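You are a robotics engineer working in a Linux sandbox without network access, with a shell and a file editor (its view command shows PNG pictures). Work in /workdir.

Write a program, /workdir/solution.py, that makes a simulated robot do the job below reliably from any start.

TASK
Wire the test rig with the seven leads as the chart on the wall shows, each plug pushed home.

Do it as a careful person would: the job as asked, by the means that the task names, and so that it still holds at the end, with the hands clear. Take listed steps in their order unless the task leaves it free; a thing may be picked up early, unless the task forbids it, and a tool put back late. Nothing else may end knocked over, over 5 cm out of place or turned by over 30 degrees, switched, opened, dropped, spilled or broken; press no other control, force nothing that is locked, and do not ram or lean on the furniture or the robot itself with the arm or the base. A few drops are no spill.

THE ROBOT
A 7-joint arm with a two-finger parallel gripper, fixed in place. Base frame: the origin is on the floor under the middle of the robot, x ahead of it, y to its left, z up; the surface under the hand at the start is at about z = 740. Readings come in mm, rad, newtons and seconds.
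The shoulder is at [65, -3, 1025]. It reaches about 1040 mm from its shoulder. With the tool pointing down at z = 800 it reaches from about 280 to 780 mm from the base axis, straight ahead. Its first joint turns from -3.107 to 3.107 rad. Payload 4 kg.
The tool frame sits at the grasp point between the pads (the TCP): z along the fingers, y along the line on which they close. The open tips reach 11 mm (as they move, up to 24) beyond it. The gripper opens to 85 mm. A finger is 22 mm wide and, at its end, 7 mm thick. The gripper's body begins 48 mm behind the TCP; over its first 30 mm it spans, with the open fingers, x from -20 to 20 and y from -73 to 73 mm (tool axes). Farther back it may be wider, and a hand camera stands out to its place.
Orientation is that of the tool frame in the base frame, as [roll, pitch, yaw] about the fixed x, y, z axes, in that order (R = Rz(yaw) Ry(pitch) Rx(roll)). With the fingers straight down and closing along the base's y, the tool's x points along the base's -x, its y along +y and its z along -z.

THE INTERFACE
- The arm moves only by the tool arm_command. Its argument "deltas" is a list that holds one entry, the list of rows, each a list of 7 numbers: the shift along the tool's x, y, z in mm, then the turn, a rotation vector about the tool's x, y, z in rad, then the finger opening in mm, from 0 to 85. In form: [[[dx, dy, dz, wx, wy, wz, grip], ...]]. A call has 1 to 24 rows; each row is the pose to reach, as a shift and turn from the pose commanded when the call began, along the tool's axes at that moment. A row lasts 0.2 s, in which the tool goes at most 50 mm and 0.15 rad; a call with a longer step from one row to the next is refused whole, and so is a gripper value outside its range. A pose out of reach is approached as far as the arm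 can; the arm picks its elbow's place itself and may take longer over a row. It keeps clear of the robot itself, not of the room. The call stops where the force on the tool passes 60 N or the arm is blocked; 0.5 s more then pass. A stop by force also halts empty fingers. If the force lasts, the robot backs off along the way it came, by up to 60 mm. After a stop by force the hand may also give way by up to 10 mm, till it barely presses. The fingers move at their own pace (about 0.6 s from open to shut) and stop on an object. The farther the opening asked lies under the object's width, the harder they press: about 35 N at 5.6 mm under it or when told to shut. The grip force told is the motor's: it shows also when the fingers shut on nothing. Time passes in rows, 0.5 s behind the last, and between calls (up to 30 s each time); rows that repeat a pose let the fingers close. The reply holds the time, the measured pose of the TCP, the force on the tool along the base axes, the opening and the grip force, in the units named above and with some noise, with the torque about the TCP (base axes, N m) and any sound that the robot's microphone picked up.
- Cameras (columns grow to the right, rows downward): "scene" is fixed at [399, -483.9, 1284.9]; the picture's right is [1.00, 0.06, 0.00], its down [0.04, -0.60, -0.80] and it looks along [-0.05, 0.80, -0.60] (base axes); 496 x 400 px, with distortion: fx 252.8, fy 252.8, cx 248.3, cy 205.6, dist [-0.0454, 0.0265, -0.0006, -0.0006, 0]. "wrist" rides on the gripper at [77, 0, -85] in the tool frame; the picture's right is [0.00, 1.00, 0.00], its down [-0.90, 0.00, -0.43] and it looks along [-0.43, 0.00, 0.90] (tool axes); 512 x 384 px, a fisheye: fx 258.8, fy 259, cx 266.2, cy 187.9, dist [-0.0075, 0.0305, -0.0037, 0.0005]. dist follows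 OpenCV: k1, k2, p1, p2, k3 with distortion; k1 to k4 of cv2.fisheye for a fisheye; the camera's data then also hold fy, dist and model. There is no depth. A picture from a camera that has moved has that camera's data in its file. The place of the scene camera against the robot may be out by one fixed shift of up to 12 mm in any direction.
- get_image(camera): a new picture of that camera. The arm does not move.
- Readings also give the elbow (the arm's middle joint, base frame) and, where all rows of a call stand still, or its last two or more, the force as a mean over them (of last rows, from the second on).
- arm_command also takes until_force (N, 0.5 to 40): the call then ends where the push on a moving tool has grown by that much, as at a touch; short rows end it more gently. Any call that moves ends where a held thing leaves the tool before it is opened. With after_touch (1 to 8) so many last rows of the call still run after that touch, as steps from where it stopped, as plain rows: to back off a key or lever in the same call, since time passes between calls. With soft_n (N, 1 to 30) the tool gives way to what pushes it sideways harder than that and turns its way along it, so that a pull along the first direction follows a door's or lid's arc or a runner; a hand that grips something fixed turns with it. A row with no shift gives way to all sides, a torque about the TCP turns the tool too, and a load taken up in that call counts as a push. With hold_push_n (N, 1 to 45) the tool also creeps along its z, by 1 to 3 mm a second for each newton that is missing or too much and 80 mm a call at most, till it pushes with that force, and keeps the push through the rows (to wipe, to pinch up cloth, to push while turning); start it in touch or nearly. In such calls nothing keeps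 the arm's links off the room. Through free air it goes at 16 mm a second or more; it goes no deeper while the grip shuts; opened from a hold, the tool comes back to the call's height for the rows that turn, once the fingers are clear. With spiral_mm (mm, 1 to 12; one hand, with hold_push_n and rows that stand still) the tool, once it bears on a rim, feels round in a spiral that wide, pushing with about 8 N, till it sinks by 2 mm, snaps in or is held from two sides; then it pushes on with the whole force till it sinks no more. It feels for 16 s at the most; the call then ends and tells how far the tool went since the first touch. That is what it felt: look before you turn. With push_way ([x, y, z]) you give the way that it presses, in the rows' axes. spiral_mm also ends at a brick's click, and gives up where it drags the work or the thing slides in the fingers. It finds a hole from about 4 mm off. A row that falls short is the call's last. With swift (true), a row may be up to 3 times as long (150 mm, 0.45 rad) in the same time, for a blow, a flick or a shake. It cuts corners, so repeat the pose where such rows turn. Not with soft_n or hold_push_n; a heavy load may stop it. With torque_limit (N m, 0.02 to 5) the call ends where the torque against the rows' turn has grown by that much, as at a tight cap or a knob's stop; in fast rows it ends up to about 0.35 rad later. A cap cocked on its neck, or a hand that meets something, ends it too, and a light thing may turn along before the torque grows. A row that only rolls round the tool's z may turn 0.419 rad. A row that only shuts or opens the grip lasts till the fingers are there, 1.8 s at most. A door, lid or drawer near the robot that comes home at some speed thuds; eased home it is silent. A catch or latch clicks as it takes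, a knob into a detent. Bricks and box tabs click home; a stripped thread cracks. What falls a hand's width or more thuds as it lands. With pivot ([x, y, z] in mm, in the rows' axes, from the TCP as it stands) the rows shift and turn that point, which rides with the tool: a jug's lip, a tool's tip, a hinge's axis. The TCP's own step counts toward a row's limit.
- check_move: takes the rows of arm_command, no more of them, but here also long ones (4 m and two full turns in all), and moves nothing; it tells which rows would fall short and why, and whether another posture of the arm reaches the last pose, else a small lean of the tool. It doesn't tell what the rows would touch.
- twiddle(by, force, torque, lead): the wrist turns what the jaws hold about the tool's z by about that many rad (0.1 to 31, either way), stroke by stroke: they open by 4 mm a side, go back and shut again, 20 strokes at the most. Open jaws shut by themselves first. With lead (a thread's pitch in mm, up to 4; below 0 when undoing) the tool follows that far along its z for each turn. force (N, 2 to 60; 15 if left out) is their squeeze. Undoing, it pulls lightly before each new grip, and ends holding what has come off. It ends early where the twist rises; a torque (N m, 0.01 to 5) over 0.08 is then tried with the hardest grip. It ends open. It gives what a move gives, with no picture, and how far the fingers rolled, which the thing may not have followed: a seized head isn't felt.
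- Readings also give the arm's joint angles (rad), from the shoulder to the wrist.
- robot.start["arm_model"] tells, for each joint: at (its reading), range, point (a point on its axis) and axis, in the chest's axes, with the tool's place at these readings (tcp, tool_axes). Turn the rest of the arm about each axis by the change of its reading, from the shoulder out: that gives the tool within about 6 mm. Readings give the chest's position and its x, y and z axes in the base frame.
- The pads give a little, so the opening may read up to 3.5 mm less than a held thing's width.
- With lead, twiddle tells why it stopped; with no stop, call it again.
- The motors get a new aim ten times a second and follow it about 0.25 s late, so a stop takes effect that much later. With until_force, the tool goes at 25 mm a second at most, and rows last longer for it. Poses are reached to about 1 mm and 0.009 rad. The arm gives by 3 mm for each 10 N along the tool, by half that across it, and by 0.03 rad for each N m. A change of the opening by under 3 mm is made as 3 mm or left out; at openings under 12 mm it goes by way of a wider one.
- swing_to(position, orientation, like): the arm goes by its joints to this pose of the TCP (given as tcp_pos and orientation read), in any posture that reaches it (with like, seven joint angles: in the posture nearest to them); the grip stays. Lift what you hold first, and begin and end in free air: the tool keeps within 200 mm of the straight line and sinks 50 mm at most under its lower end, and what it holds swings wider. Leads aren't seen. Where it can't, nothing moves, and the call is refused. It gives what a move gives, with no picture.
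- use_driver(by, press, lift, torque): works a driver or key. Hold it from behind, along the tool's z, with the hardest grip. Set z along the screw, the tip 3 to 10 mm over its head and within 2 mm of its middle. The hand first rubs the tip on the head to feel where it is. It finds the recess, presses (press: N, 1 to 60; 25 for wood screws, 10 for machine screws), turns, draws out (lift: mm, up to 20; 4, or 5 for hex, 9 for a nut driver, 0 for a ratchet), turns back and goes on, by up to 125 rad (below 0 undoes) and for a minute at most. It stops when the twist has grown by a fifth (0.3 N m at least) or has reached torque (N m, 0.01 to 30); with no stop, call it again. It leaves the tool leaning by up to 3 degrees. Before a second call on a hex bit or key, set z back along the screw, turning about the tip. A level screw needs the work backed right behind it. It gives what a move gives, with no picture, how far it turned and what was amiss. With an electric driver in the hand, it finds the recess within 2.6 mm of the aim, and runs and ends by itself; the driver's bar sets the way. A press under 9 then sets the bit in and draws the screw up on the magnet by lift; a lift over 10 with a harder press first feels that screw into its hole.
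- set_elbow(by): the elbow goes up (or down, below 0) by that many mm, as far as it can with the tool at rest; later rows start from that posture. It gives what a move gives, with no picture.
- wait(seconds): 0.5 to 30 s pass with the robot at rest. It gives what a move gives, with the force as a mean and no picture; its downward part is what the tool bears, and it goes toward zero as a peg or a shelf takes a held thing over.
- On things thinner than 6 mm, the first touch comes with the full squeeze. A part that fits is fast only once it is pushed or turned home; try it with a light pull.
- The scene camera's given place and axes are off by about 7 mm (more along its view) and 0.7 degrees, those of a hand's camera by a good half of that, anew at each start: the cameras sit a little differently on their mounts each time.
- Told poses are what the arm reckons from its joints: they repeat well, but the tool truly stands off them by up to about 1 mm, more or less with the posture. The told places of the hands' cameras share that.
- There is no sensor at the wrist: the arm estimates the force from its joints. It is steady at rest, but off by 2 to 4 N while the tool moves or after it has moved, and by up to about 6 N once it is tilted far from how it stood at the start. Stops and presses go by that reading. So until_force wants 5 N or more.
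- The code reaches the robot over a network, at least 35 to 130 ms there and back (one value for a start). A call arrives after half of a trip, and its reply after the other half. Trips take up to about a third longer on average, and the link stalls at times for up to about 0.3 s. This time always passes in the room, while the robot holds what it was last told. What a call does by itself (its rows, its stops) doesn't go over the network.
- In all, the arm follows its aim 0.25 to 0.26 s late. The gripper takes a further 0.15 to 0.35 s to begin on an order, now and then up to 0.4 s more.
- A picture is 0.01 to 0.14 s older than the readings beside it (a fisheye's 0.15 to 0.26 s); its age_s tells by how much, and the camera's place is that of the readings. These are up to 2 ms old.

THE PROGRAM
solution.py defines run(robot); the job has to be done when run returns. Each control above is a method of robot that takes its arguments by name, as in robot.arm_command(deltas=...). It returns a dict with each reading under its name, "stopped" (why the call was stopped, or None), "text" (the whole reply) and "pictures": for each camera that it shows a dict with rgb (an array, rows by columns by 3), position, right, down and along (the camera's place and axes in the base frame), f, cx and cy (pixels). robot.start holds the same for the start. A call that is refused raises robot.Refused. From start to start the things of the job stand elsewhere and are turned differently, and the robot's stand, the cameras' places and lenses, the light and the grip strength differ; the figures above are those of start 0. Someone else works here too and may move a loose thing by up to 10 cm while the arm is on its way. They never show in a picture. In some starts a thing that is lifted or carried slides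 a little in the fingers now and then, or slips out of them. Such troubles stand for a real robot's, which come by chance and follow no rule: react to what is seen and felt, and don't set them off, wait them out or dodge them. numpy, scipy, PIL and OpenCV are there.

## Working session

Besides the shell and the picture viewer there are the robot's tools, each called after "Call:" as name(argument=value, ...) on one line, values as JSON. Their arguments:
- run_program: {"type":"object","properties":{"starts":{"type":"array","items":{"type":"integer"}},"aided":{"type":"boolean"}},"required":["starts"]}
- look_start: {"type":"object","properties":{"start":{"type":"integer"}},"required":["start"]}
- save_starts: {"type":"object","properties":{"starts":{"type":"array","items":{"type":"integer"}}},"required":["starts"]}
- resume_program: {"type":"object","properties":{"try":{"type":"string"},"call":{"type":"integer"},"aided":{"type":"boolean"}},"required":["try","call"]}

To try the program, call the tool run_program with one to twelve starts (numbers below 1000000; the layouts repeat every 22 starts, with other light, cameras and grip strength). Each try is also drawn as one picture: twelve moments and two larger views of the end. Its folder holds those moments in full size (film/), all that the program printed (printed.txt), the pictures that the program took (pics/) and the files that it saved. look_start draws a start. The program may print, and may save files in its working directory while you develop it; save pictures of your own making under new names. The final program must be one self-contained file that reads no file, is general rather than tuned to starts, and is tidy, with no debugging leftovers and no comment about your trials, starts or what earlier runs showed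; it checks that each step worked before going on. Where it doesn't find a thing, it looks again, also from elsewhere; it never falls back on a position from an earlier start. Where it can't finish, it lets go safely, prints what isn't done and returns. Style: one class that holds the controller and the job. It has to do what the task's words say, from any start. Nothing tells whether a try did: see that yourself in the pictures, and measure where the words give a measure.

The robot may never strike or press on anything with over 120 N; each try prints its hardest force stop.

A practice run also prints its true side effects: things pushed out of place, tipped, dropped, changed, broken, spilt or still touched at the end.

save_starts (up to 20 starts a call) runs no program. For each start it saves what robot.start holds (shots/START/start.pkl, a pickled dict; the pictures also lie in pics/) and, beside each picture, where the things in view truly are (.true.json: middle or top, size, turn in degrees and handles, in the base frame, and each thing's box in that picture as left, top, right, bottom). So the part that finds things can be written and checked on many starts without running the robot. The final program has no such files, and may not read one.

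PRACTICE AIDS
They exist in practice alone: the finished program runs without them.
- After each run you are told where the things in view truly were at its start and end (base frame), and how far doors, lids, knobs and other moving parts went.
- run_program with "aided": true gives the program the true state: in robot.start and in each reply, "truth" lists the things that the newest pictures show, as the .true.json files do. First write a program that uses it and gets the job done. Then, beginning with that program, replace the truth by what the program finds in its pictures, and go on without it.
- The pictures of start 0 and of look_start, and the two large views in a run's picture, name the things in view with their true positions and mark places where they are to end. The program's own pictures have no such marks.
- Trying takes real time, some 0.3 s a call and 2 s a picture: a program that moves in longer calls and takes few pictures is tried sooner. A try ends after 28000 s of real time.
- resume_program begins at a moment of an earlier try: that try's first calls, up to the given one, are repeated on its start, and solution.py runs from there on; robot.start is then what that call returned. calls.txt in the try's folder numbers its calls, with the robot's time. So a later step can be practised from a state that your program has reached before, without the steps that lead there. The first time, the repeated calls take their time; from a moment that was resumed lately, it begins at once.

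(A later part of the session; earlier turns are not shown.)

Call:
run_program(starts=[2])

```text
start 2: the program ran to its end; ended at 22 s after 17 calls; force stops 0; side effects: none; picture: runs/003_start2/film.png
truly, at the start (base frame, mm): red power lead middle [366.0, 278.0, 743.0]; red power plug middle [478.0, 308.0, 746.0], turned -87.0 degrees; red power plug middle [480.0, 260.0, 746.0], turned -87.0 degrees; yellow network lead middle [307.0, 181.0, 743.0]; yellow network plug middle [423.0, 164.0, 747.0], turned -110.0 degrees; yellow network plug middle [406.0, 119.0, 747.0], turned -110.0 degrees; red power lead middle [424.0, -2.0, 743.0]; red power plug middle [513.0, 74.0, 746.0], turned -61.0 degrees; red power plug middle [534.0, 30.0, 746.0], turned -62.0 degrees; blue usb lead middle [359.0, -50.0, 744.0]; blue usb plug middle [474.0, -53.0, 746.0], turned -106.0 degrees; blue usb plug middle [463.0, -99.0, 746.0], turned -99.0 degrees; black video lead middle [390.0, -131.0, 743.0]; black video plug middle [502.0, -156.0, 746.0], turned -115.0 degrees; black video plug middle [483.0, -200.0, 746.0], turned -115.0 degrees; green audio lead middle [310.0, -261.0, 742.0]
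truly, at the end (base frame, mm): red power lead middle [366.0, 278.0, 743.0]; red power plug middle [478.0, 308.0, 746.0], turned -87.0 degrees; red power plug middle [480.0, 260.0, 746.0], turned -87.0 degrees; yellow network lead middle [307.0, 181.0, 743.0]; yellow network plug middle [423.0, 164.0, 747.0], turned -110.0 degrees; yellow network plug middle [406.0, 119.0, 747.0], turned -110.0 degrees; red power lead middle [424.0, -2.0, 743.0]; red power plug middle [513.0, 74.0, 746.0], turned -61.0 degrees; red power plug middle [534.0, 30.0, 746.0], turned -62.0 degrees; blue usb lead middle [359.0, -50.0, 744.0]; blue usb plug middle [474.0, -53.0, 746.0], turned -106.0 degrees; blue usb plug middle [463.0, -99.0, 746.0], turned -99.0 degrees; black video lead middle [390.0, -131.0, 743.0]; black video plug middle [502.0, -156.0, 746.0], turned -115.0 degrees; black video plug middle [483.0, -200.0, 746.0], turned -115.0 degrees; green audio lead middle [310.0, -261.0, 742.0]
7.9, 1353.1] | joints allow a turn about the tool's z of: [5.061, -5.061] | chest position: [0.0, -0.0, 1024.9] | chest axes: [[1.0, 0.0, 0.0], [0.0, 1.0, -0.0001], [0.0, 0.0001, 1.0]]
pic 0.61 taken ['stopped', 'text', 'taken', 'pictures']
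pic 0.34 taken ['stopped', 'text', 'taken', 'pictures']
go 1 0.91 [] time: 13.9 | tcp_pos: [559.7, 0.4, 819.9] | orientation: [3.138, -0.786, 0.002] | contact_force: [-3.2, 0.5, 1.4] | mean force: [-3.25, 0.46, 1.3] | torque: [-0.21, -0.28, -0.04] | width: 20.0 | finger_force: 0.0 | joint angles: [0.091, 0.677, 0.122, 2.412, 0.084, -0.731, -0.112] | elbow: [323.1, 17.9, 1352.1] | joints allow a turn about the tool's z of: [5.061, -5.061] | chest position: [0.0, -0.1, 1024.9] | chest axes: [[1.0, 0.0, 0.0], [0.0, 1.0, 0.0], [0.0, 0.0, 1.0]]
pic 0.55 taken ['stopped', 'text', 'taken', 'pictures']
go 5 1.18 [] time: 16.3 | tcp_pos: [560.4, 199.3, 819.9] | orientation: [-3.14, -0.785, 0.0] | contact_force: [-2.0, 0.2, 1.9] | torque: [-0.03, -0.01, 0.09] | width: 85.3 | finger_force: 0.1 | joint angles: [0.768, 0.71, 0.215, 2.211, -0.651, -0.517, 0.037] | elbow: [262.2, 187.2, 1343.0] | joints allow a turn about the tool's z of: [4.363, -5.76] | chest position: [0.0, -0.1, 1024.9] | chest axes: [[1.0, 0.0, 0.0], [0.0, 1.0, 0.0], [0.0, 0.0, 1.0]]
pic 0.57 taken ['stopped', 'text', 'taken', 'pictures']
pic 0.35 taken ['stopped', 'text', 'taken', 'pictures']
go 9 1.63 [] time: 19.7 | tcp_pos: [560.4, -198.3, 820.3] | orientation: [-3.14, -0.785, -0.002] | contact_force: [-1.4, -0.6, 1.5] | torque: [0.06, -0.1, 0.12] | width: 85.3 | finger_force: 0.0 | joint angles: [-0.606, 0.705, 0.016, 2.206, 0.808, -0.616, -0.248] | elbow: [280.8, -159.9, 1345.0] | joints allow a turn about the tool's z of: [5.76, -4.363] | chest position: [0.0, -0.1, 1024.9] | chest axes: [[1.0, 0.0, 0.0], [0.0, 1.0, 0.0], [0.0, 0.0, 1.0]]
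pic 0.57 taken ['stopped', 'text', 'taken', 'pictures']
go 5 1.32 [] time: 22.1 | tcp_pos: [560.9, -399.3, 821.1] | orientation: [-3.14, -0.785, -0.002] | contact_force: [-2.7, -0.5, 1.3] | torque: [0.08, -0.22, 0.2] | width: 85.3 | finger_force: 0.0 | joint angles: [-0.956, 0.85, 0.003, 1.709, 1.656, -0.623, -0.888] | elbow: [237.9, -261.0, 1302.1] | joints allow a turn about the tool's z of: [2.094, -4.887] | chest position: [0.0, -0.1, 1024.9] | chest axes: [[1.0, 0.0, 0.0], [0.0, 1.0, 0.0], [0.0, 0.0, 1.0]]
pic 0.75 taken ['stopped', 'text', 'taken', 'pictures']
pic 0.35 taken ['stopped', 'text', 'taken', 'pictures']
```

```bash
cd /workdir; ls -R runs/003_start2; head -c 2500 runs/003_start2/printed.txt; cat runs/003_start2/calls.txt
```

```text
runs/003_start2:
calls.txt
film
film.png
log.pkl
pics
printed.txt
solution.py

runs/003_start2/film:
00_0s.png
01_8s.png
02_8s.png
03_12s.png
04_12s.png
05_17s.png
06_17s.png
07_22s.png
08_22s.png
09_22s.png
10_22s.png
11_22s.png

runs/003_start2/pics:
000_scene.json
000_scene.png
000_wrist.json
000_wrist.png
003_wrist.json
003_wrist.png
005_wrist.json
005_wrist.png
007_wrist.json
007_wrist.png
008_scene.json
008_scene.png
010_wrist.json
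010_wrist.png
012_wrist.json
012_wrist.png
013_scene.json
013_scene.png
015_wrist.json
015_wrist.png
018_wrist.json
018_wrist.png
019_scene.json
019_scene.png
time: 8.4
tcp_pos: [449.8, 0.4, 1000.4]
orientation: [-3.14, 0.004, 0.001]
contact_force: [-0.2, -0.3, 0.2]
torque: [-0.02, -0.08, 0.02]
width: 85.3
finger_force: 0.0
joint angles: [-0.117, 0.25, -0.143, 1.724, 0.037, 1.173, -0.035]
elbow: [162.2, -17.9, 1432.9]
chest position: [0.0, -0.1, 1024.9]
chest axes: [[1.0, 0.0, 0.0], [0.0, 1.0, 0.0], [0.0, 0.0, 1.0]]
pic 1.2 taken ['stopped', 'text', 'taken', 'pictures']
go 4 0.94 [] time: 10.3 | tcp_pos: [480.1, 0.5, 900.2] | orientation: [-3.141, -0.525, 0.0] | contact_force: [-1.1, 0.7, 1.2] | torque: [-0.04, -0.1, 0.11] | width: 85.3 | finger_force: 0.1 | joint angles: [-0.028, 0.236, -0.03, 2.346, 0.152, 0.037, -0.148] | elbow: [158.0, -7.8, 1433.9] | joints allow a turn about the tool's z of: [4.363, -4.538] | chest position: [0.0, -0.1, 1024.9] | chest axes: [[1.0, 0.0, 0.0], [0.0, 1.0, 0.0], [0.0, 0.0, 1.0]]
pic 0.61 taken ['stopped', 'text', 'taken', 'pictures']
go 3 0.81 [] time: 11.9 | tcp_pos: [560.2, 0.8, 820.2] | orientation: [3.138, -0.786, 0.004] | contact_force: [-3.4, 1.3, 1.9] | torque: [-0.25, -0.28, -0.15] | width: 85.3 | finger_force: 0.0 | joint angles: [0.089, 0.675, 0.122, 2.41, 0.087, -0.73, -0.112] | elbow: [323.3, 17.9, 1353.1] | joints allow a turn about the tool's z of: [5.061, -5.061] | chest position: [0.0, -0.0, 1024.9] | chest axes: [[1.0, 0.0, 0.0], [0.0, 1.0, -0.0001], [0.0, 0.0001, 1.0]]
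pic 0.61 taken ['stopped', 'text', 'taken', 'pictures']
pic 0.34 taken ['stopped', 'text', 'taken', 'pictures']
go 1 0.91 [] time: 13.9 | tcp_pos: [559.7, 0.4, 819.9] | orientation: [3.138, -0.786, 0.002] | contact_force: [-3.2, 0.5, 1.4] | mean force: [-3.25, 0.46, 1.3] | torque: [-0.21, -0.28, -0.04] | width: 20.0 | finger_force: 0.0 | joint angles: [0.091, 0.677, 0.122, 2.412, 0.084, -0.731, -0.112] | elbow: [323.1, 17.9, 1352.1] | joints allow a turn about the tool's z of: [5.061, -5.061] | chest position: [0.0, -0.1, 1024.9] | chest axes: [[1.0, 0.0, 0.0], [0.0, 1.0, 0.0], [0.0, 0.0, 1.0]]
pic 0.55 taken ['stopped', 'text', 'taken', 'pictures']
go 5 1.18 [] time: 16.3 | tcp_po1 8.4 s swing_to
2 8.5 s get_image
3 10.3 s arm_command
4 10.5 s get_image
5 11.9 s arm_command
6 12.0 s get_image
7 12.1 s get_image
8 13.9 s arm_command
9 13.9 s get_image
10 16.3 s arm_command
11 16.4 s get_image
12 16.5 s get_image
13 19.7 s arm_command
14 19.8 s get_image
15 22.1 s arm_command
16 22.2 s get_image
17 22.3 s get_image
```

View /workdir/runs/003_start2/film.png

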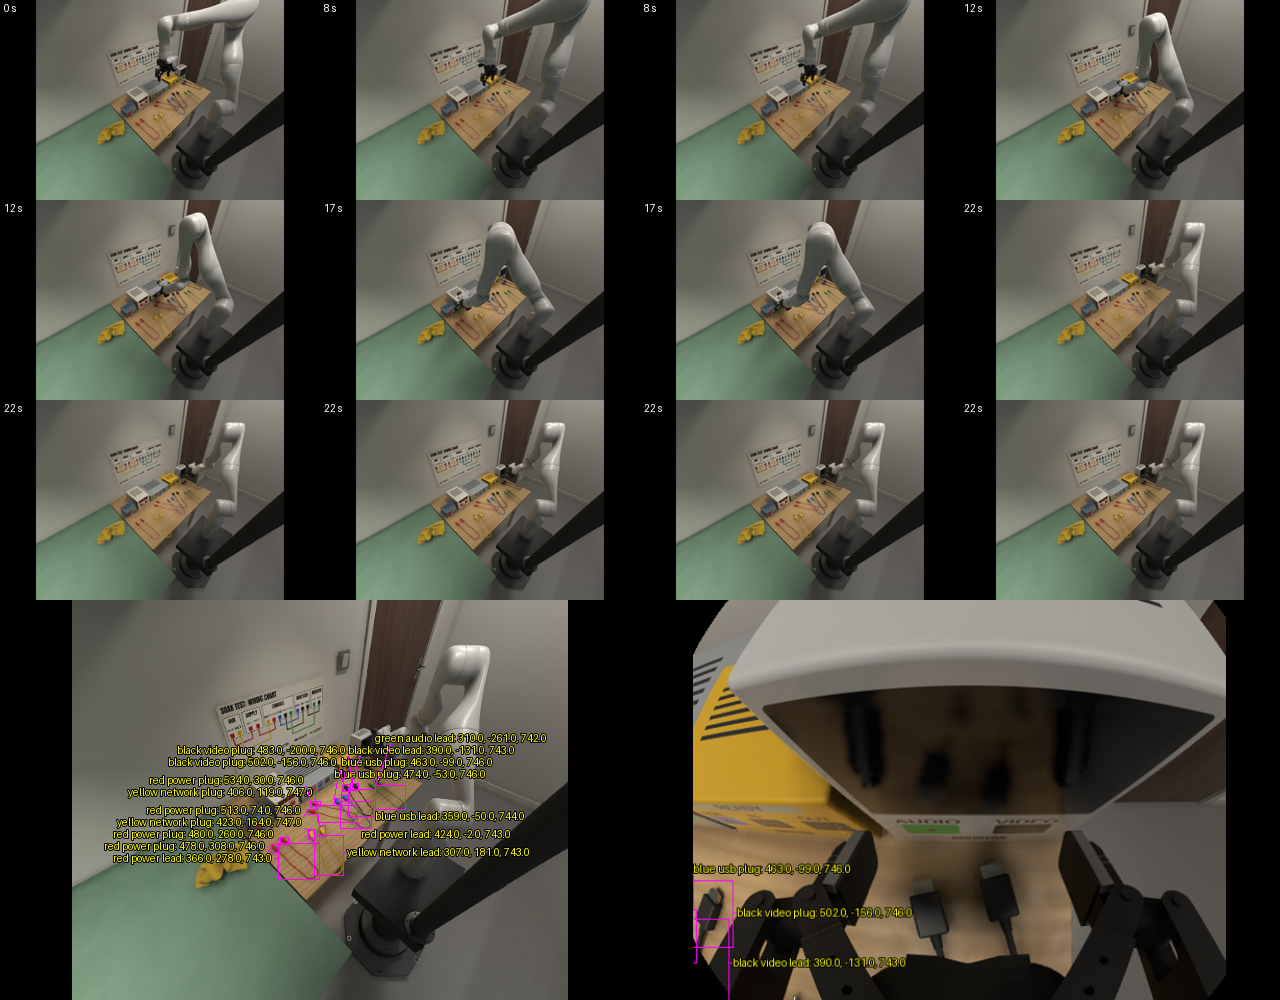

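```bash
cd /workdir; cat > mont.py <<'EOF'
import sys,cv2,numpy as np,os
# usage: mont.py out cols scale files...
def mont(out,cols,scale,files,crop=None):
    ims=[]
    for f in files:
        a=cv2.imread(f) if isinstance(f,str) else f
        if crop: a=a[crop[1]:crop[3],crop[0]:crop[2]]
        a=cv2.resize(a,None,fx=scale,fy=scale,interpolation=cv2.INTER_CUBIC)
        if isinstance(f,str): cv2.putText(a,os.path.basename(f)[:-4],(5,18),0,0.6,(0,255,255),1)
        ims.append(a)
    H=max(i.shape[0] for i in ims); W=max(i.shape[1] for i in ims)
    rows=(len(ims)+cols-1)//cols
    o=np.zeros((rows*H,cols*W,3),np.uint8)
    for k,a in enumerate(ims): o[k//cols*H:k//cols*H+a.shape[0],k%cols*W:k%cols*W+a.shape[1]]=a
    cv2.imwrite(out,o)
if __name__=='__main__':
    mont(sys.argv[1],int(sys.argv[2]),float(sys.argv[3]),sys.argv[4:])
EOF
P=runs/003_start2/pics; python3 mont.py v/a.png 2 1.8 $P/003_wrist.png $P/005_wrist.png $P/007_wrist.png $P/010_wrist.png $P/012_wrist.png $P/015_wrist.png
```

```text
(no output)
```

View /workdir/v/a.png

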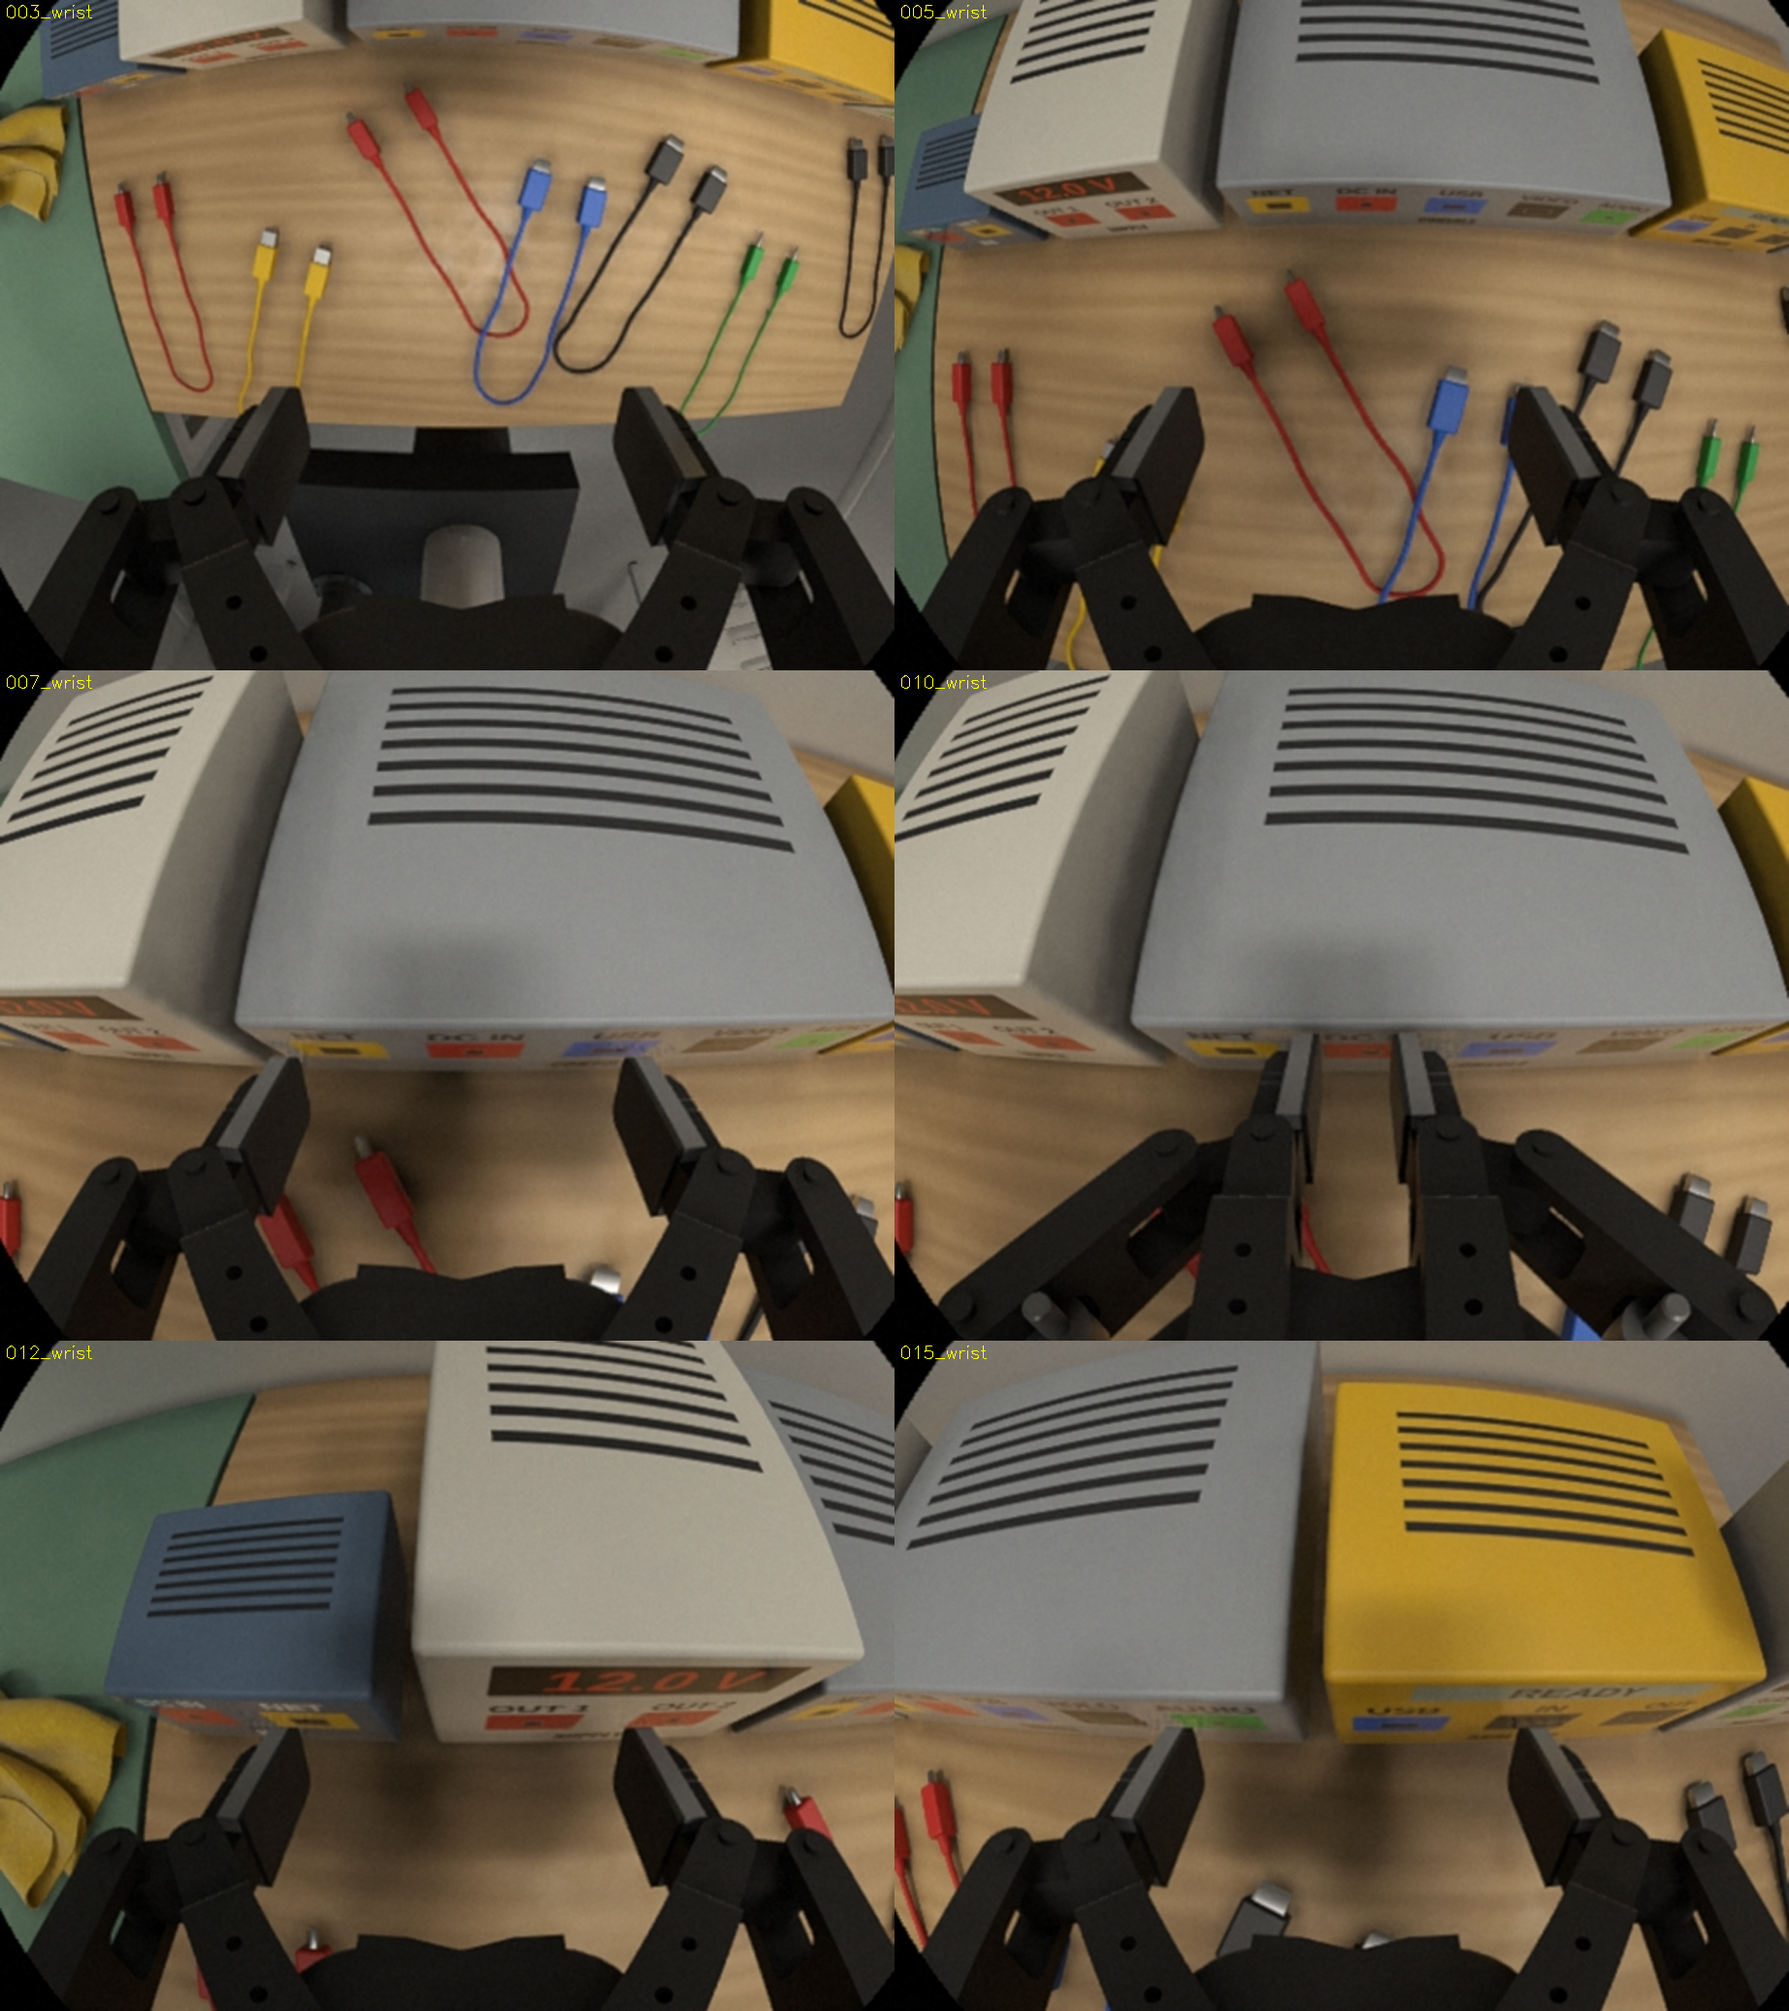

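```bash
cd /workdir; cat > kin.py <<'EOF'
import numpy as np, pickle
from scipy.spatial.transform import Rotation as Rot
UP=np.array([0,0,1.])
def hand(psi,tilt):
    f=np.array([np.cos(psi),np.sin(psi),0]); 
    z=np.sin(tilt)*f-np.cos(tilt)*UP; x=np.cos(tilt)*f+np.sin(tilt)*UP
    return np.column_stack([x,np.cross(z,x),z])
def handA(psi,tilt):
    return hand(psi,tilt)@np.diag([-1,-1,1.])
S=pickle.load(open('/workdir/shots/0/start.pkl','rb'))
M=S['arm_model']; CH=np.array(S['chest position'])
AT=np.array(M['at']); PT=np.array(M['point'])+CH; AX=np.array(M['axis']); AX/=np.linalg.norm(AX,axis=1)[:,None]
RNG=np.array(M['range']); T0=np.array(M['tcp'])+CH; R0=np.array(M['tool_axes']).T
def fk(q):
    R=np.eye(3); t=np.zeros(3); ps=[]; ax=[]
    for i in range(7):
        ps.append(R@PT[i]+t); ax.append(R@AX[i])
        Ri=Rot.from_rotvec(AX[i]*(q[i]-AT[i])).as_matrix()
        t=R@(PT[i]-Ri@PT[i])+t; R=R@Ri
    return R@T0+t,R@R0,np.array(ps),np.array(ax)
if __name__=='__main__':
    p,R,ps,ax=fk(np.zeros(7)); print(p.round(1),R.round(2),ps.round(1),ax.round(3),sep='\n')
    p,R,ps,ax=fk([0.089, 0.675, 0.122, 2.41, 0.087, -0.73, -0.112]); print(p,Rot.from_matrix(R).as_euler('xyz'),ps.round())
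    p,R,ps,ax=fk([0,0.5,0,2.5307,0,0,0]); print(np.linalg.norm(ps[5]-ps[1]))
EOF
python3 kin.py
cat > dev.py <<'EOF'
import numpy as np, time, pickle, os, sys
from scipy.spatial.transform import Rotation as Rot
from kin import hand,handA,UP
class C:
    def __init__(s,robot):
        s.r=robot; s.last=robot.start
        s.p=np.array(s.last['tcp_pos']); s.R=Rot.from_euler('xyz',s.last['orientation']).as_matrix(); s.g=85
        s.log=[]
    def show(s,tag):
        r=s.last
        print(tag,'t',r['time'],r['tcp_pos'],r['orientation'],'F',r['contact_force'],'T',r['torque'],'w',r['width'],r['finger_force'],'q',r['joint angles'],r['stopped'],[l for l in r['text'].split('\n') if l.split(':')[0] not in ('time','tcp_pos','orientation','contact_force','torque','width','finger_force','joint angles','elbow','chest position','chest axes',"joints allow a turn about the tool's z of")])
    def go(s,p,R,g=None,step=45,hold=0,**kw):
        if g is not None: s.g=g
        d=s.R.T@(np.array(p)-s.p); w=Rot.from_matrix(s.R.T@R).as_rotvec()
        n=int(max(1,np.ceil(np.linalg.norm(d)/step),np.ceil(np.linalg.norm(w)/0.14)))
        rows=[[*(d*k/n),*(w*k/n),s.g] for k in range(1,n+1)]
        rows+=[rows[-1]]*hold
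        s.last=s.r.arm_command(deltas=[[list(map(float,r)) for r in rows]],**kw)
        s.show('go')
        s.p=np.array(p,float); s.R=R
    def sync(s):
        s.p=np.array(s.last['tcp_pos']); s.R=Rot.from_euler('xyz',s.last['orientation']).as_matrix()
    def swing(s,p,R,like=None):
        kw={} if like is None else dict(like=like)
        s.last=s.r.swing_to(position=list(map(float,p)),orientation=list(map(float,Rot.from_matrix(R).as_euler('xyz'))),**kw)
        s.show('swing'); s.p=np.array(p,float); s.R=R
    def pic(s,cam='wrist'):
        r=s.r.get_image(camera=cam)
        s.log.append(dict(r['pictures'][cam],cam=cam,tcp=s.last['tcp_pos'],ori=s.last['orientation'],width=s.last['width']))
    def save(s): pickle.dump(s.log,open('log.pkl','wb'))
EOF
cat > solution.py <<'EOF'
import sys; sys.path.insert(0,'/workdir')
from dev import *
def run(robot):
    c=C(robot)
    rad=np.radians
    c.swing([480,0,900],hand(0,rad(30)),[0,0.3,0,2.3,0,0,0])
    c.swing([550,300,900],handA(0,rad(30)),[0.7,0.5,0,2,0,0,3])
    for y in [300,200,100]:
        c.go([560,y,800],handA(0,rad(38)),hold=2); c.pic()
    c.pic('scene')
    c.go([550,300,900],handA(0,rad(30)))
    c.swing([550,-400,900],handA(0,rad(30)),[-0.7,0.5,0,2,0,0,-3])
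    for y in [-400,-300,-200,-100,0]:
        c.go([560,y,800],handA(0,rad(38)),hold=2); c.pic()
    c.save()
EOF
```

```text
[5.9900e+01 1.2000e+00 2.0694e+03]
[[-1.  0.  0.]
 [-0. -1. -0.]
 [ 0. -0.  1.]]
[[ 5.9900e+01 -1.0000e-01  8.9640e+02]
 [ 5.9900e+01 -5.4000e+00  1.0248e+03]
 [ 6.0000e+01 -1.1900e+01  1.2352e+03]
 [ 5.9900e+01 -5.5000e+00  1.4456e+03]
 [ 6.0000e+01  9.0000e-01  1.6540e+03]
 [ 6.0000e+01  1.1000e+00  1.7599e+03]
 [ 6.0000e+01  1.2000e+00  1.9273e+03]]
[[ 0.  0.  1.]
 [-0.  1.  0.]
 [-0. -0. -1.]
 [-0.  1.  0.]
 [-0.  0. -1.]
 [-0.  1.  0.]
 [-0.  0. -1.]]
[5.60845792e+02 6.13577192e-01 8.20991753e+02] [ 3.13908311e+00 -7.86583718e-01  3.11106608e-03] [[ 6.000e+01 -0.000e+00  8.960e+02]
 [ 6.000e+01 -5.000e+00  1.025e+03]
 [ 1.920e+02 -0.000e+00  1.189e+03]
 [ 3.230e+02  1.800e+01  1.353e+03]
 [ 3.350e+02  8.000e+00  1.145e+03]
 [ 3.420e+02  1.000e+00  1.039e+03]
 [ 4.600e+02  1.000e+00  9.210e+02]]
243.28127648469436
```

Call:
run_program(starts=[2])

```text
start 2: the program ran to its end; ended at 46 s after 21 calls; force stops 2, the hardest at 100 N; side effects: none; picture: runs/004_start2/film.png
truly, at the start (base frame, mm): red power lead middle [366.0, 278.0, 743.0]; red power plug middle [478.0, 308.0, 746.0], turned -87.0 degrees; red power plug middle [480.0, 260.0, 746.0], turned -87.0 degrees; yellow network lead middle [307.0, 181.0, 743.0]; yellow network plug middle [423.0, 164.0, 747.0], turned -110.0 degrees; yellow network plug middle [406.0, 119.0, 747.0], turned -110.0 degrees; red power lead middle [424.0, -2.0, 743.0]; red power plug middle [513.0, 74.0, 746.0], turned -61.0 degrees; red power plug middle [534.0, 30.0, 746.0], turned -62.0 degrees; blue usb lead middle [359.0, -50.0, 744.0]; blue usb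 plug middle [474.0, -53.0, 746.0], turned -106.0 degrees; blue usb plug middle [463.0, -99.0, 746.0], turned -99.0 degrees; black video lead middle [390.0, -131.0, 743.0]; black video plug middle [502.0, -156.0, 746.0], turned -115.0 degrees; black video plug middle [483.0, -200.0, 746.0], turned -115.0 degrees; green audio lead middle [310.0, -261.0, 742.0]
truly, at the end (base frame, mm): red power lead middle [366.0, 278.0, 743.0]; red power plug middle [478.0, 308.0, 746.0], turned -87.0 degrees; red power plug middle [480.0, 260.0, 746.0], turned -87.0 degrees; yellow network lead middle [307.0, 181.0, 743.0]; yellow network plug middle [423.0, 164.0, 747.0], turned -110.0 degrees; yellow network plug middle [406.0, 119.0, 747.0], turned -110.0 degrees; red power lead middle [424.0, -2.0, 743.0]; red power plug middle [513.0, 74.0, 746.0], turned -61.0 degrees; red power plug middle [534.0, 30.0, 746.0], turned -62.0 degrees; blue usb lead middle [359.0, -50.0, 744.0]; blue usb plug middle [474.0, -53.0, 746.0], turned -106.0 degrees; blue usb plug middle [463.0, -99.0, 746.0], turned -99.0 degrees; black video lead middle [390.0, -131.0, 743.0]; black video plug middle [502.0, -156.0, 746.0], turned -115.0 degrees; green audio lead middle [310.0, -261.0, 742.0]; black video lead middle [429.0, -424.0, 743.0]
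3, -3.14] F [-1.3, 0.3, 1.0] T [-0.15, -0.03, -0.03] w 85.3 0.1 q [0.974, 0.773, 0.571, 2.143, 0.014, -0.243, 2.475] None ['mean force: [-1.5, 0.01, 1.13]']
go t 21.7 [560.0, 100.2, 800.2] [3.142, 0.663, -3.14] F [-1.1, 1.0, 1.8] T [-0.13, 0.07, -0.15] w 85.3 0.1 q [0.686, 0.726, 0.52, 2.281, 0.234, -0.445, 2.506] None ['mean force: [-1.47, 0.76, 1.94]']
go t 24.4 [550.1, 298.9, 900.5] [-3.142, 0.525, 3.14] F [-1.8, 0.4, 0.7] T [-0.02, -0.26, -0.04] w 85.3 0.0 q [1.101, 0.592, 0.56, 1.789, 0.058, 0.417, 2.405] None []
swing t 37.1 [595.9, -319.4, 904.5] [-3.025, 0.505, -2.775] F [-8.3, 9.8, 7.6] T [-0.27, -0.15, -0.27] w 81.5 0.0 q [-1.025, 0.724, -0.51, 1.524, -0.072, 0.595, -2.063] the force on the tool passed its limit at 62 N (the readings are from after the stop); the commanded pose is now the measured one ['stops so far: 1, the hardest at 62 N', 'stopped: the force on the tool passed its limit at 62 N (the readings are from after the stop); the commanded pose is now the measured one']
go t 38.6 [615.0, -327.6, 896.8] [-2.908, 0.606, -2.726] F [-5.0, 7.6, 11.9] T [-0.18, 0.01, -0.09] w 78.0 0.0 q [-1.08, 0.759, -0.576, 1.613, -0.119, 0.365, -1.96] stopped in row 4: the force on the tool passed its limit at 100 N (the readings are from after the stop); the commanded pose is now the measured one ['stops so far: 2, the hardest at 100 N', 'stopped in row 4: the force on the tool passed its limit at 100 N (the readings are from after the stop); the commanded pose is now the measured one']
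go t 41.0 [586.9, -237.0, 870.6] [-2.924, 0.607, -2.723] F [-2.6, 0.1, 1.4] T [-0.02, -0.36, 0.03] w 85.3 0.1 q [-1.028, 0.689, -0.599, 1.901, -0.188, 0.126, -1.967] None ['mean force: [-2.0, -0.25, 0.96]', 'stops so far: 2, the hardest at 100 N']
go t 42.7 [558.4, -143.1, 853.6] [-2.922, 0.607, -2.723] F [-1.9, 0.0, 1.7] T [0.0, -0.2, 0.04] w 84.8 0.0 q [-0.892, 0.632, -0.607, 2.152, -0.284, -0.133, -2.014] None ['mean force: [-1.96, 0.03, 1.64]', 'stops so far: 2, the hardest at 100 N']
go t 44.4 [530.4, -48.3, 835.5] [-2.924, 0.606, -2.723] F [-2.9, -0.3, 1.6] T [0.01, -0.14, 0.13] w 84.8 0.1 q [-0.62, 0.614, -0.564, 2.344, -0.368, -0.398, -2.159] None ['mean force: [-2.33, 0.02, 1.58]', 'stops so far: 2, the hardest at 100 N']
go t 46.1 [502.3, 45.6, 817.5] [-2.924, 0.606, -2.723] F [-1.4, 0.3, 1.3] T [-0.04, -0.15, 0.02] w 84.8 0.1 q [-0.288, 0.667, -0.579, 2.452, -0.6, -0.665, -2.241] None ['mean force: [-1.62, 0.34, 1.38]', 'stops so far: 2, the hardest at 100 N']
```

```bash
cd /workdir; P=runs/004_start2/pics; ls $P/*.png; python3 mont.py v/a.png 2 1.9 $P/004_wrist.png $P/006_wrist.png $P/008_wrist.png $P/0{15,17,19}_wrist.png 2>&1 | tail -1
```

```text
runs/004_start2/pics/000_scene.png
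runs/004_start2/pics/000_wrist.png
runs/004_start2/pics/006_wrist.png
runs/004_start2/pics/008_wrist.png
runs/004_start2/pics/010_wrist.png
runs/004_start2/pics/012_scene.png
runs/004_start2/pics/017_wrist.png
runs/004_start2/pics/019_wrist.png
runs/004_start2/pics/022_wrist.png
runs/004_start2/pics/024_wrist.png
runs/004_start2/pics/026_wrist.png
```

```bash
cd /workdir; P=runs/004_start2/pics; python3 mont.py v/a.png 2 1.7 $P/0{06,08,10,19,22,24}_wrist.png; python3 mont.py v/b.png 1 2.5 $P/012_scene.png
```

```text
(no output)
```

View /workdir/v/a.png

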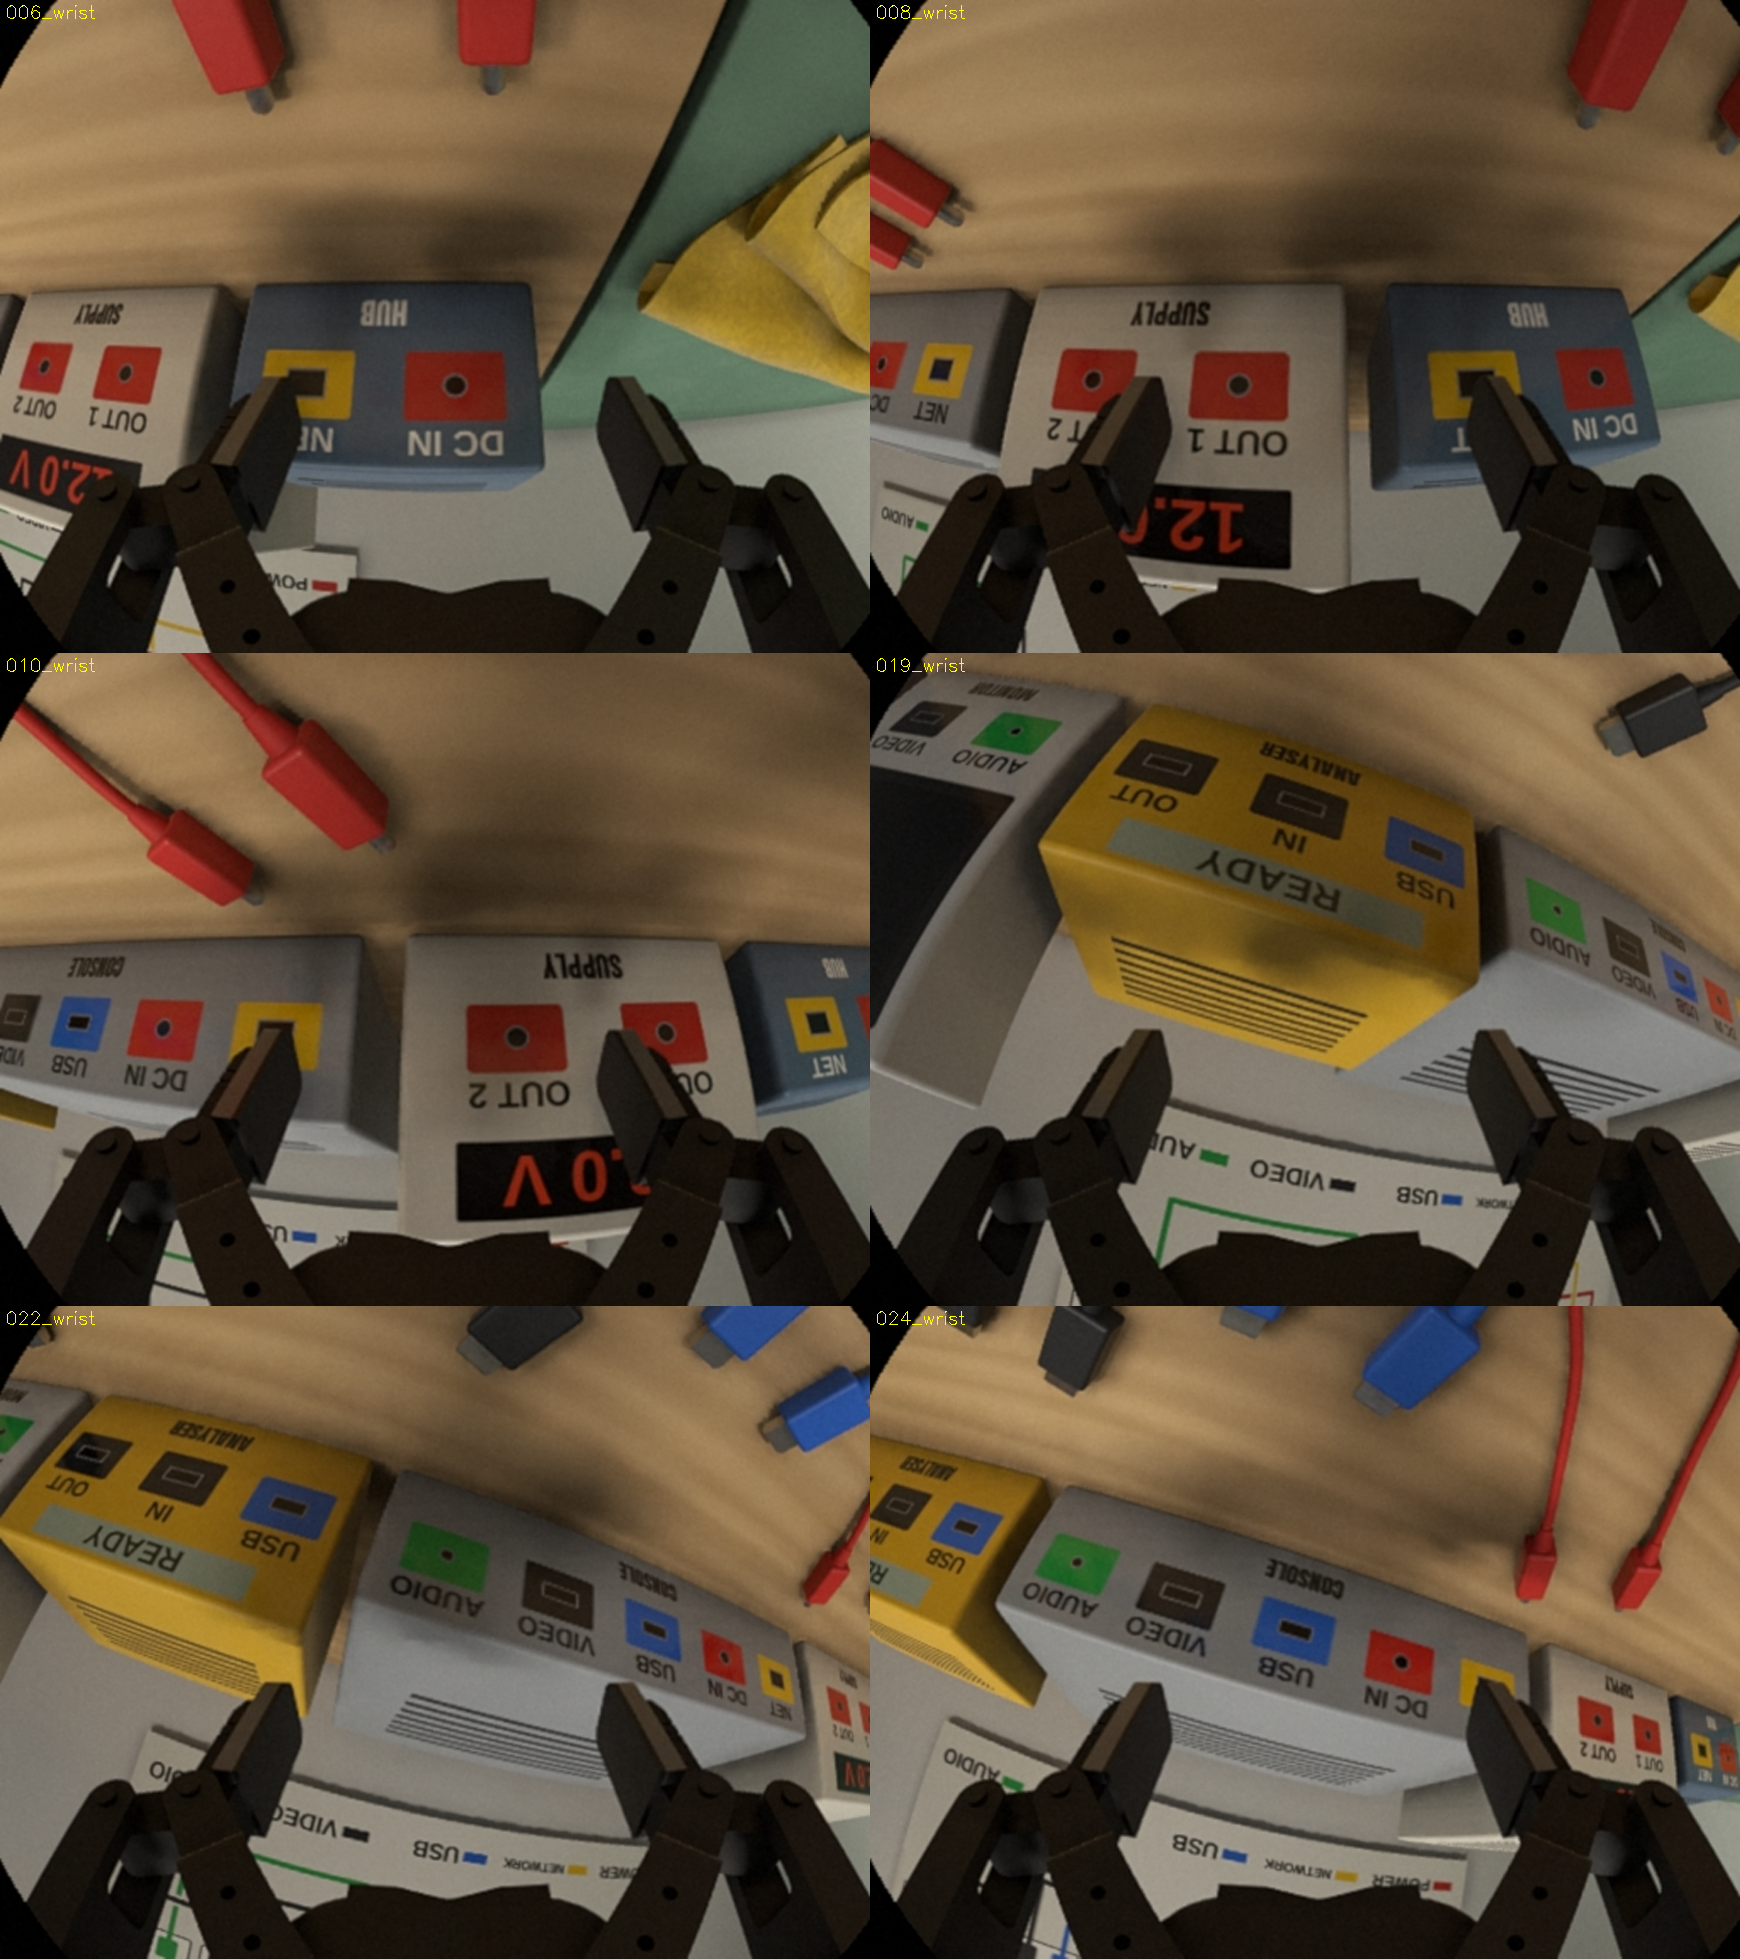

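View /workdir/v/b.png

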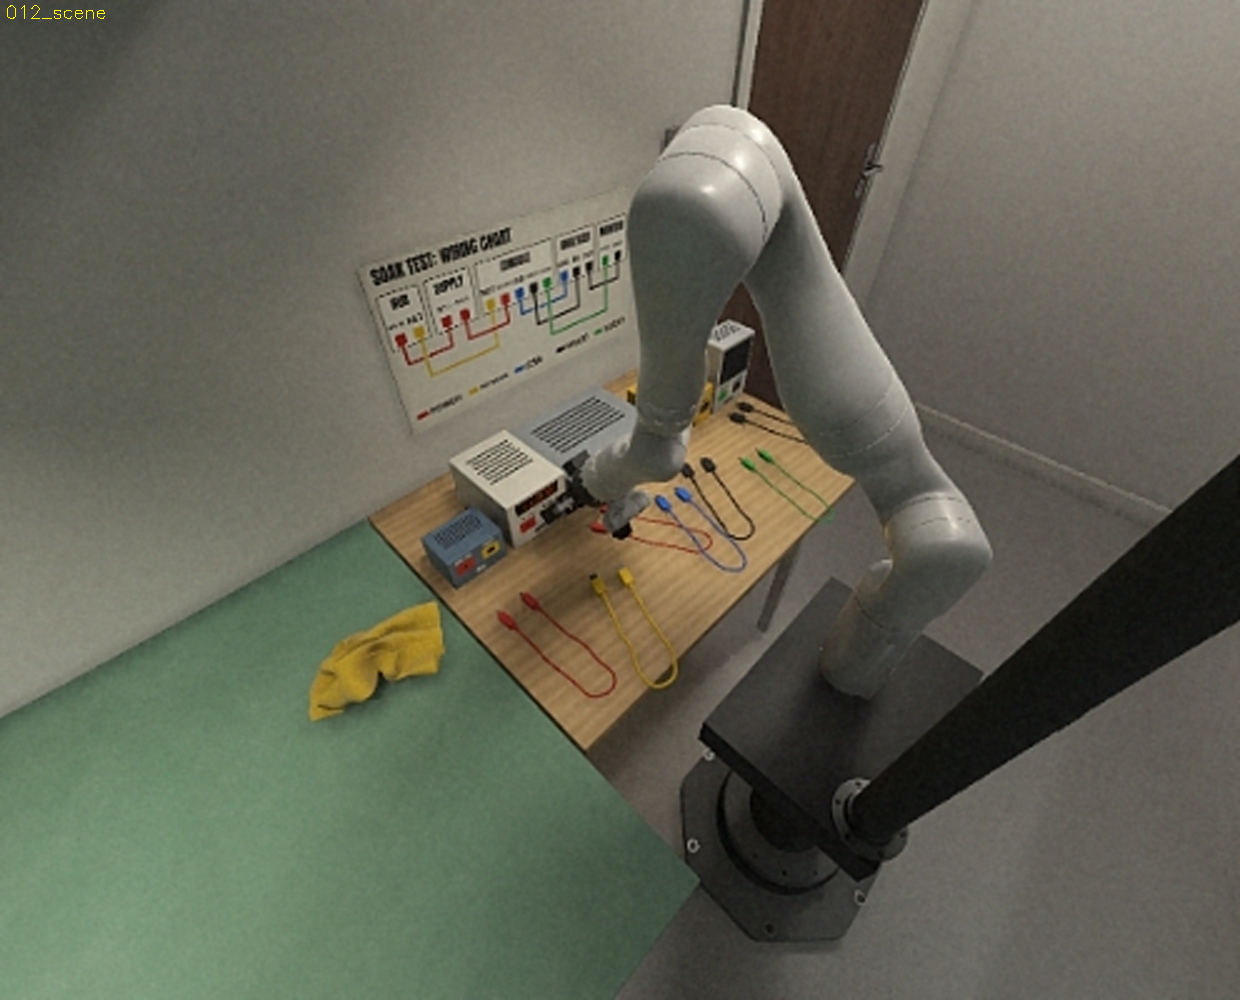

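```bash
cd /workdir; cat > solution.py <<'EOF'
import sys; sys.path.insert(0,'/workdir')
from dev import *
def run(robot):
    c=C(robot)
    rad=np.radians
    c.swing([450,0,1000],hand(0,0),[0,0.3,0,1.6,0,1.2,0])
    for g in [85,60,40,25,12,0,85]:
        c.go([430,0,900],hand(0,0),g,hold=4); c.pic()
    def view(cam,psi,tilt):
        R=hand(rad(psi),rad(tilt)); p=np.array(cam)-R@np.array([77,0,-85.])
        c.go(p,R,hold=2); c.pic()
    view([500,0,1000],0,25)
    for y in [100,300]: view([500,y,980],0,40)
    view([500,320,920],0,65)
    view([500,380,920],-25,65)
    view([500,220,920],0,65)
    view([500,200,920],25,65)
    view([530,100,930],0,55)
    view([530,0,930],0,55)
    view([530,-100,930],0,55)
    view([500,-200,920],0,65)
    view([500,-200,920],-25,65)
    view([500,-300,920],0,65)
    view([500,-300,920],25,65)
    view([480,-400,920],0,65)
    view([480,-400,1000],0,40)
    view([480,-200,1000],0,40)
    view([500,-100,1100],0,70)
    view([500,-100,1100],0,100)
    c.save()
EOF
```

```text
(no output)
```

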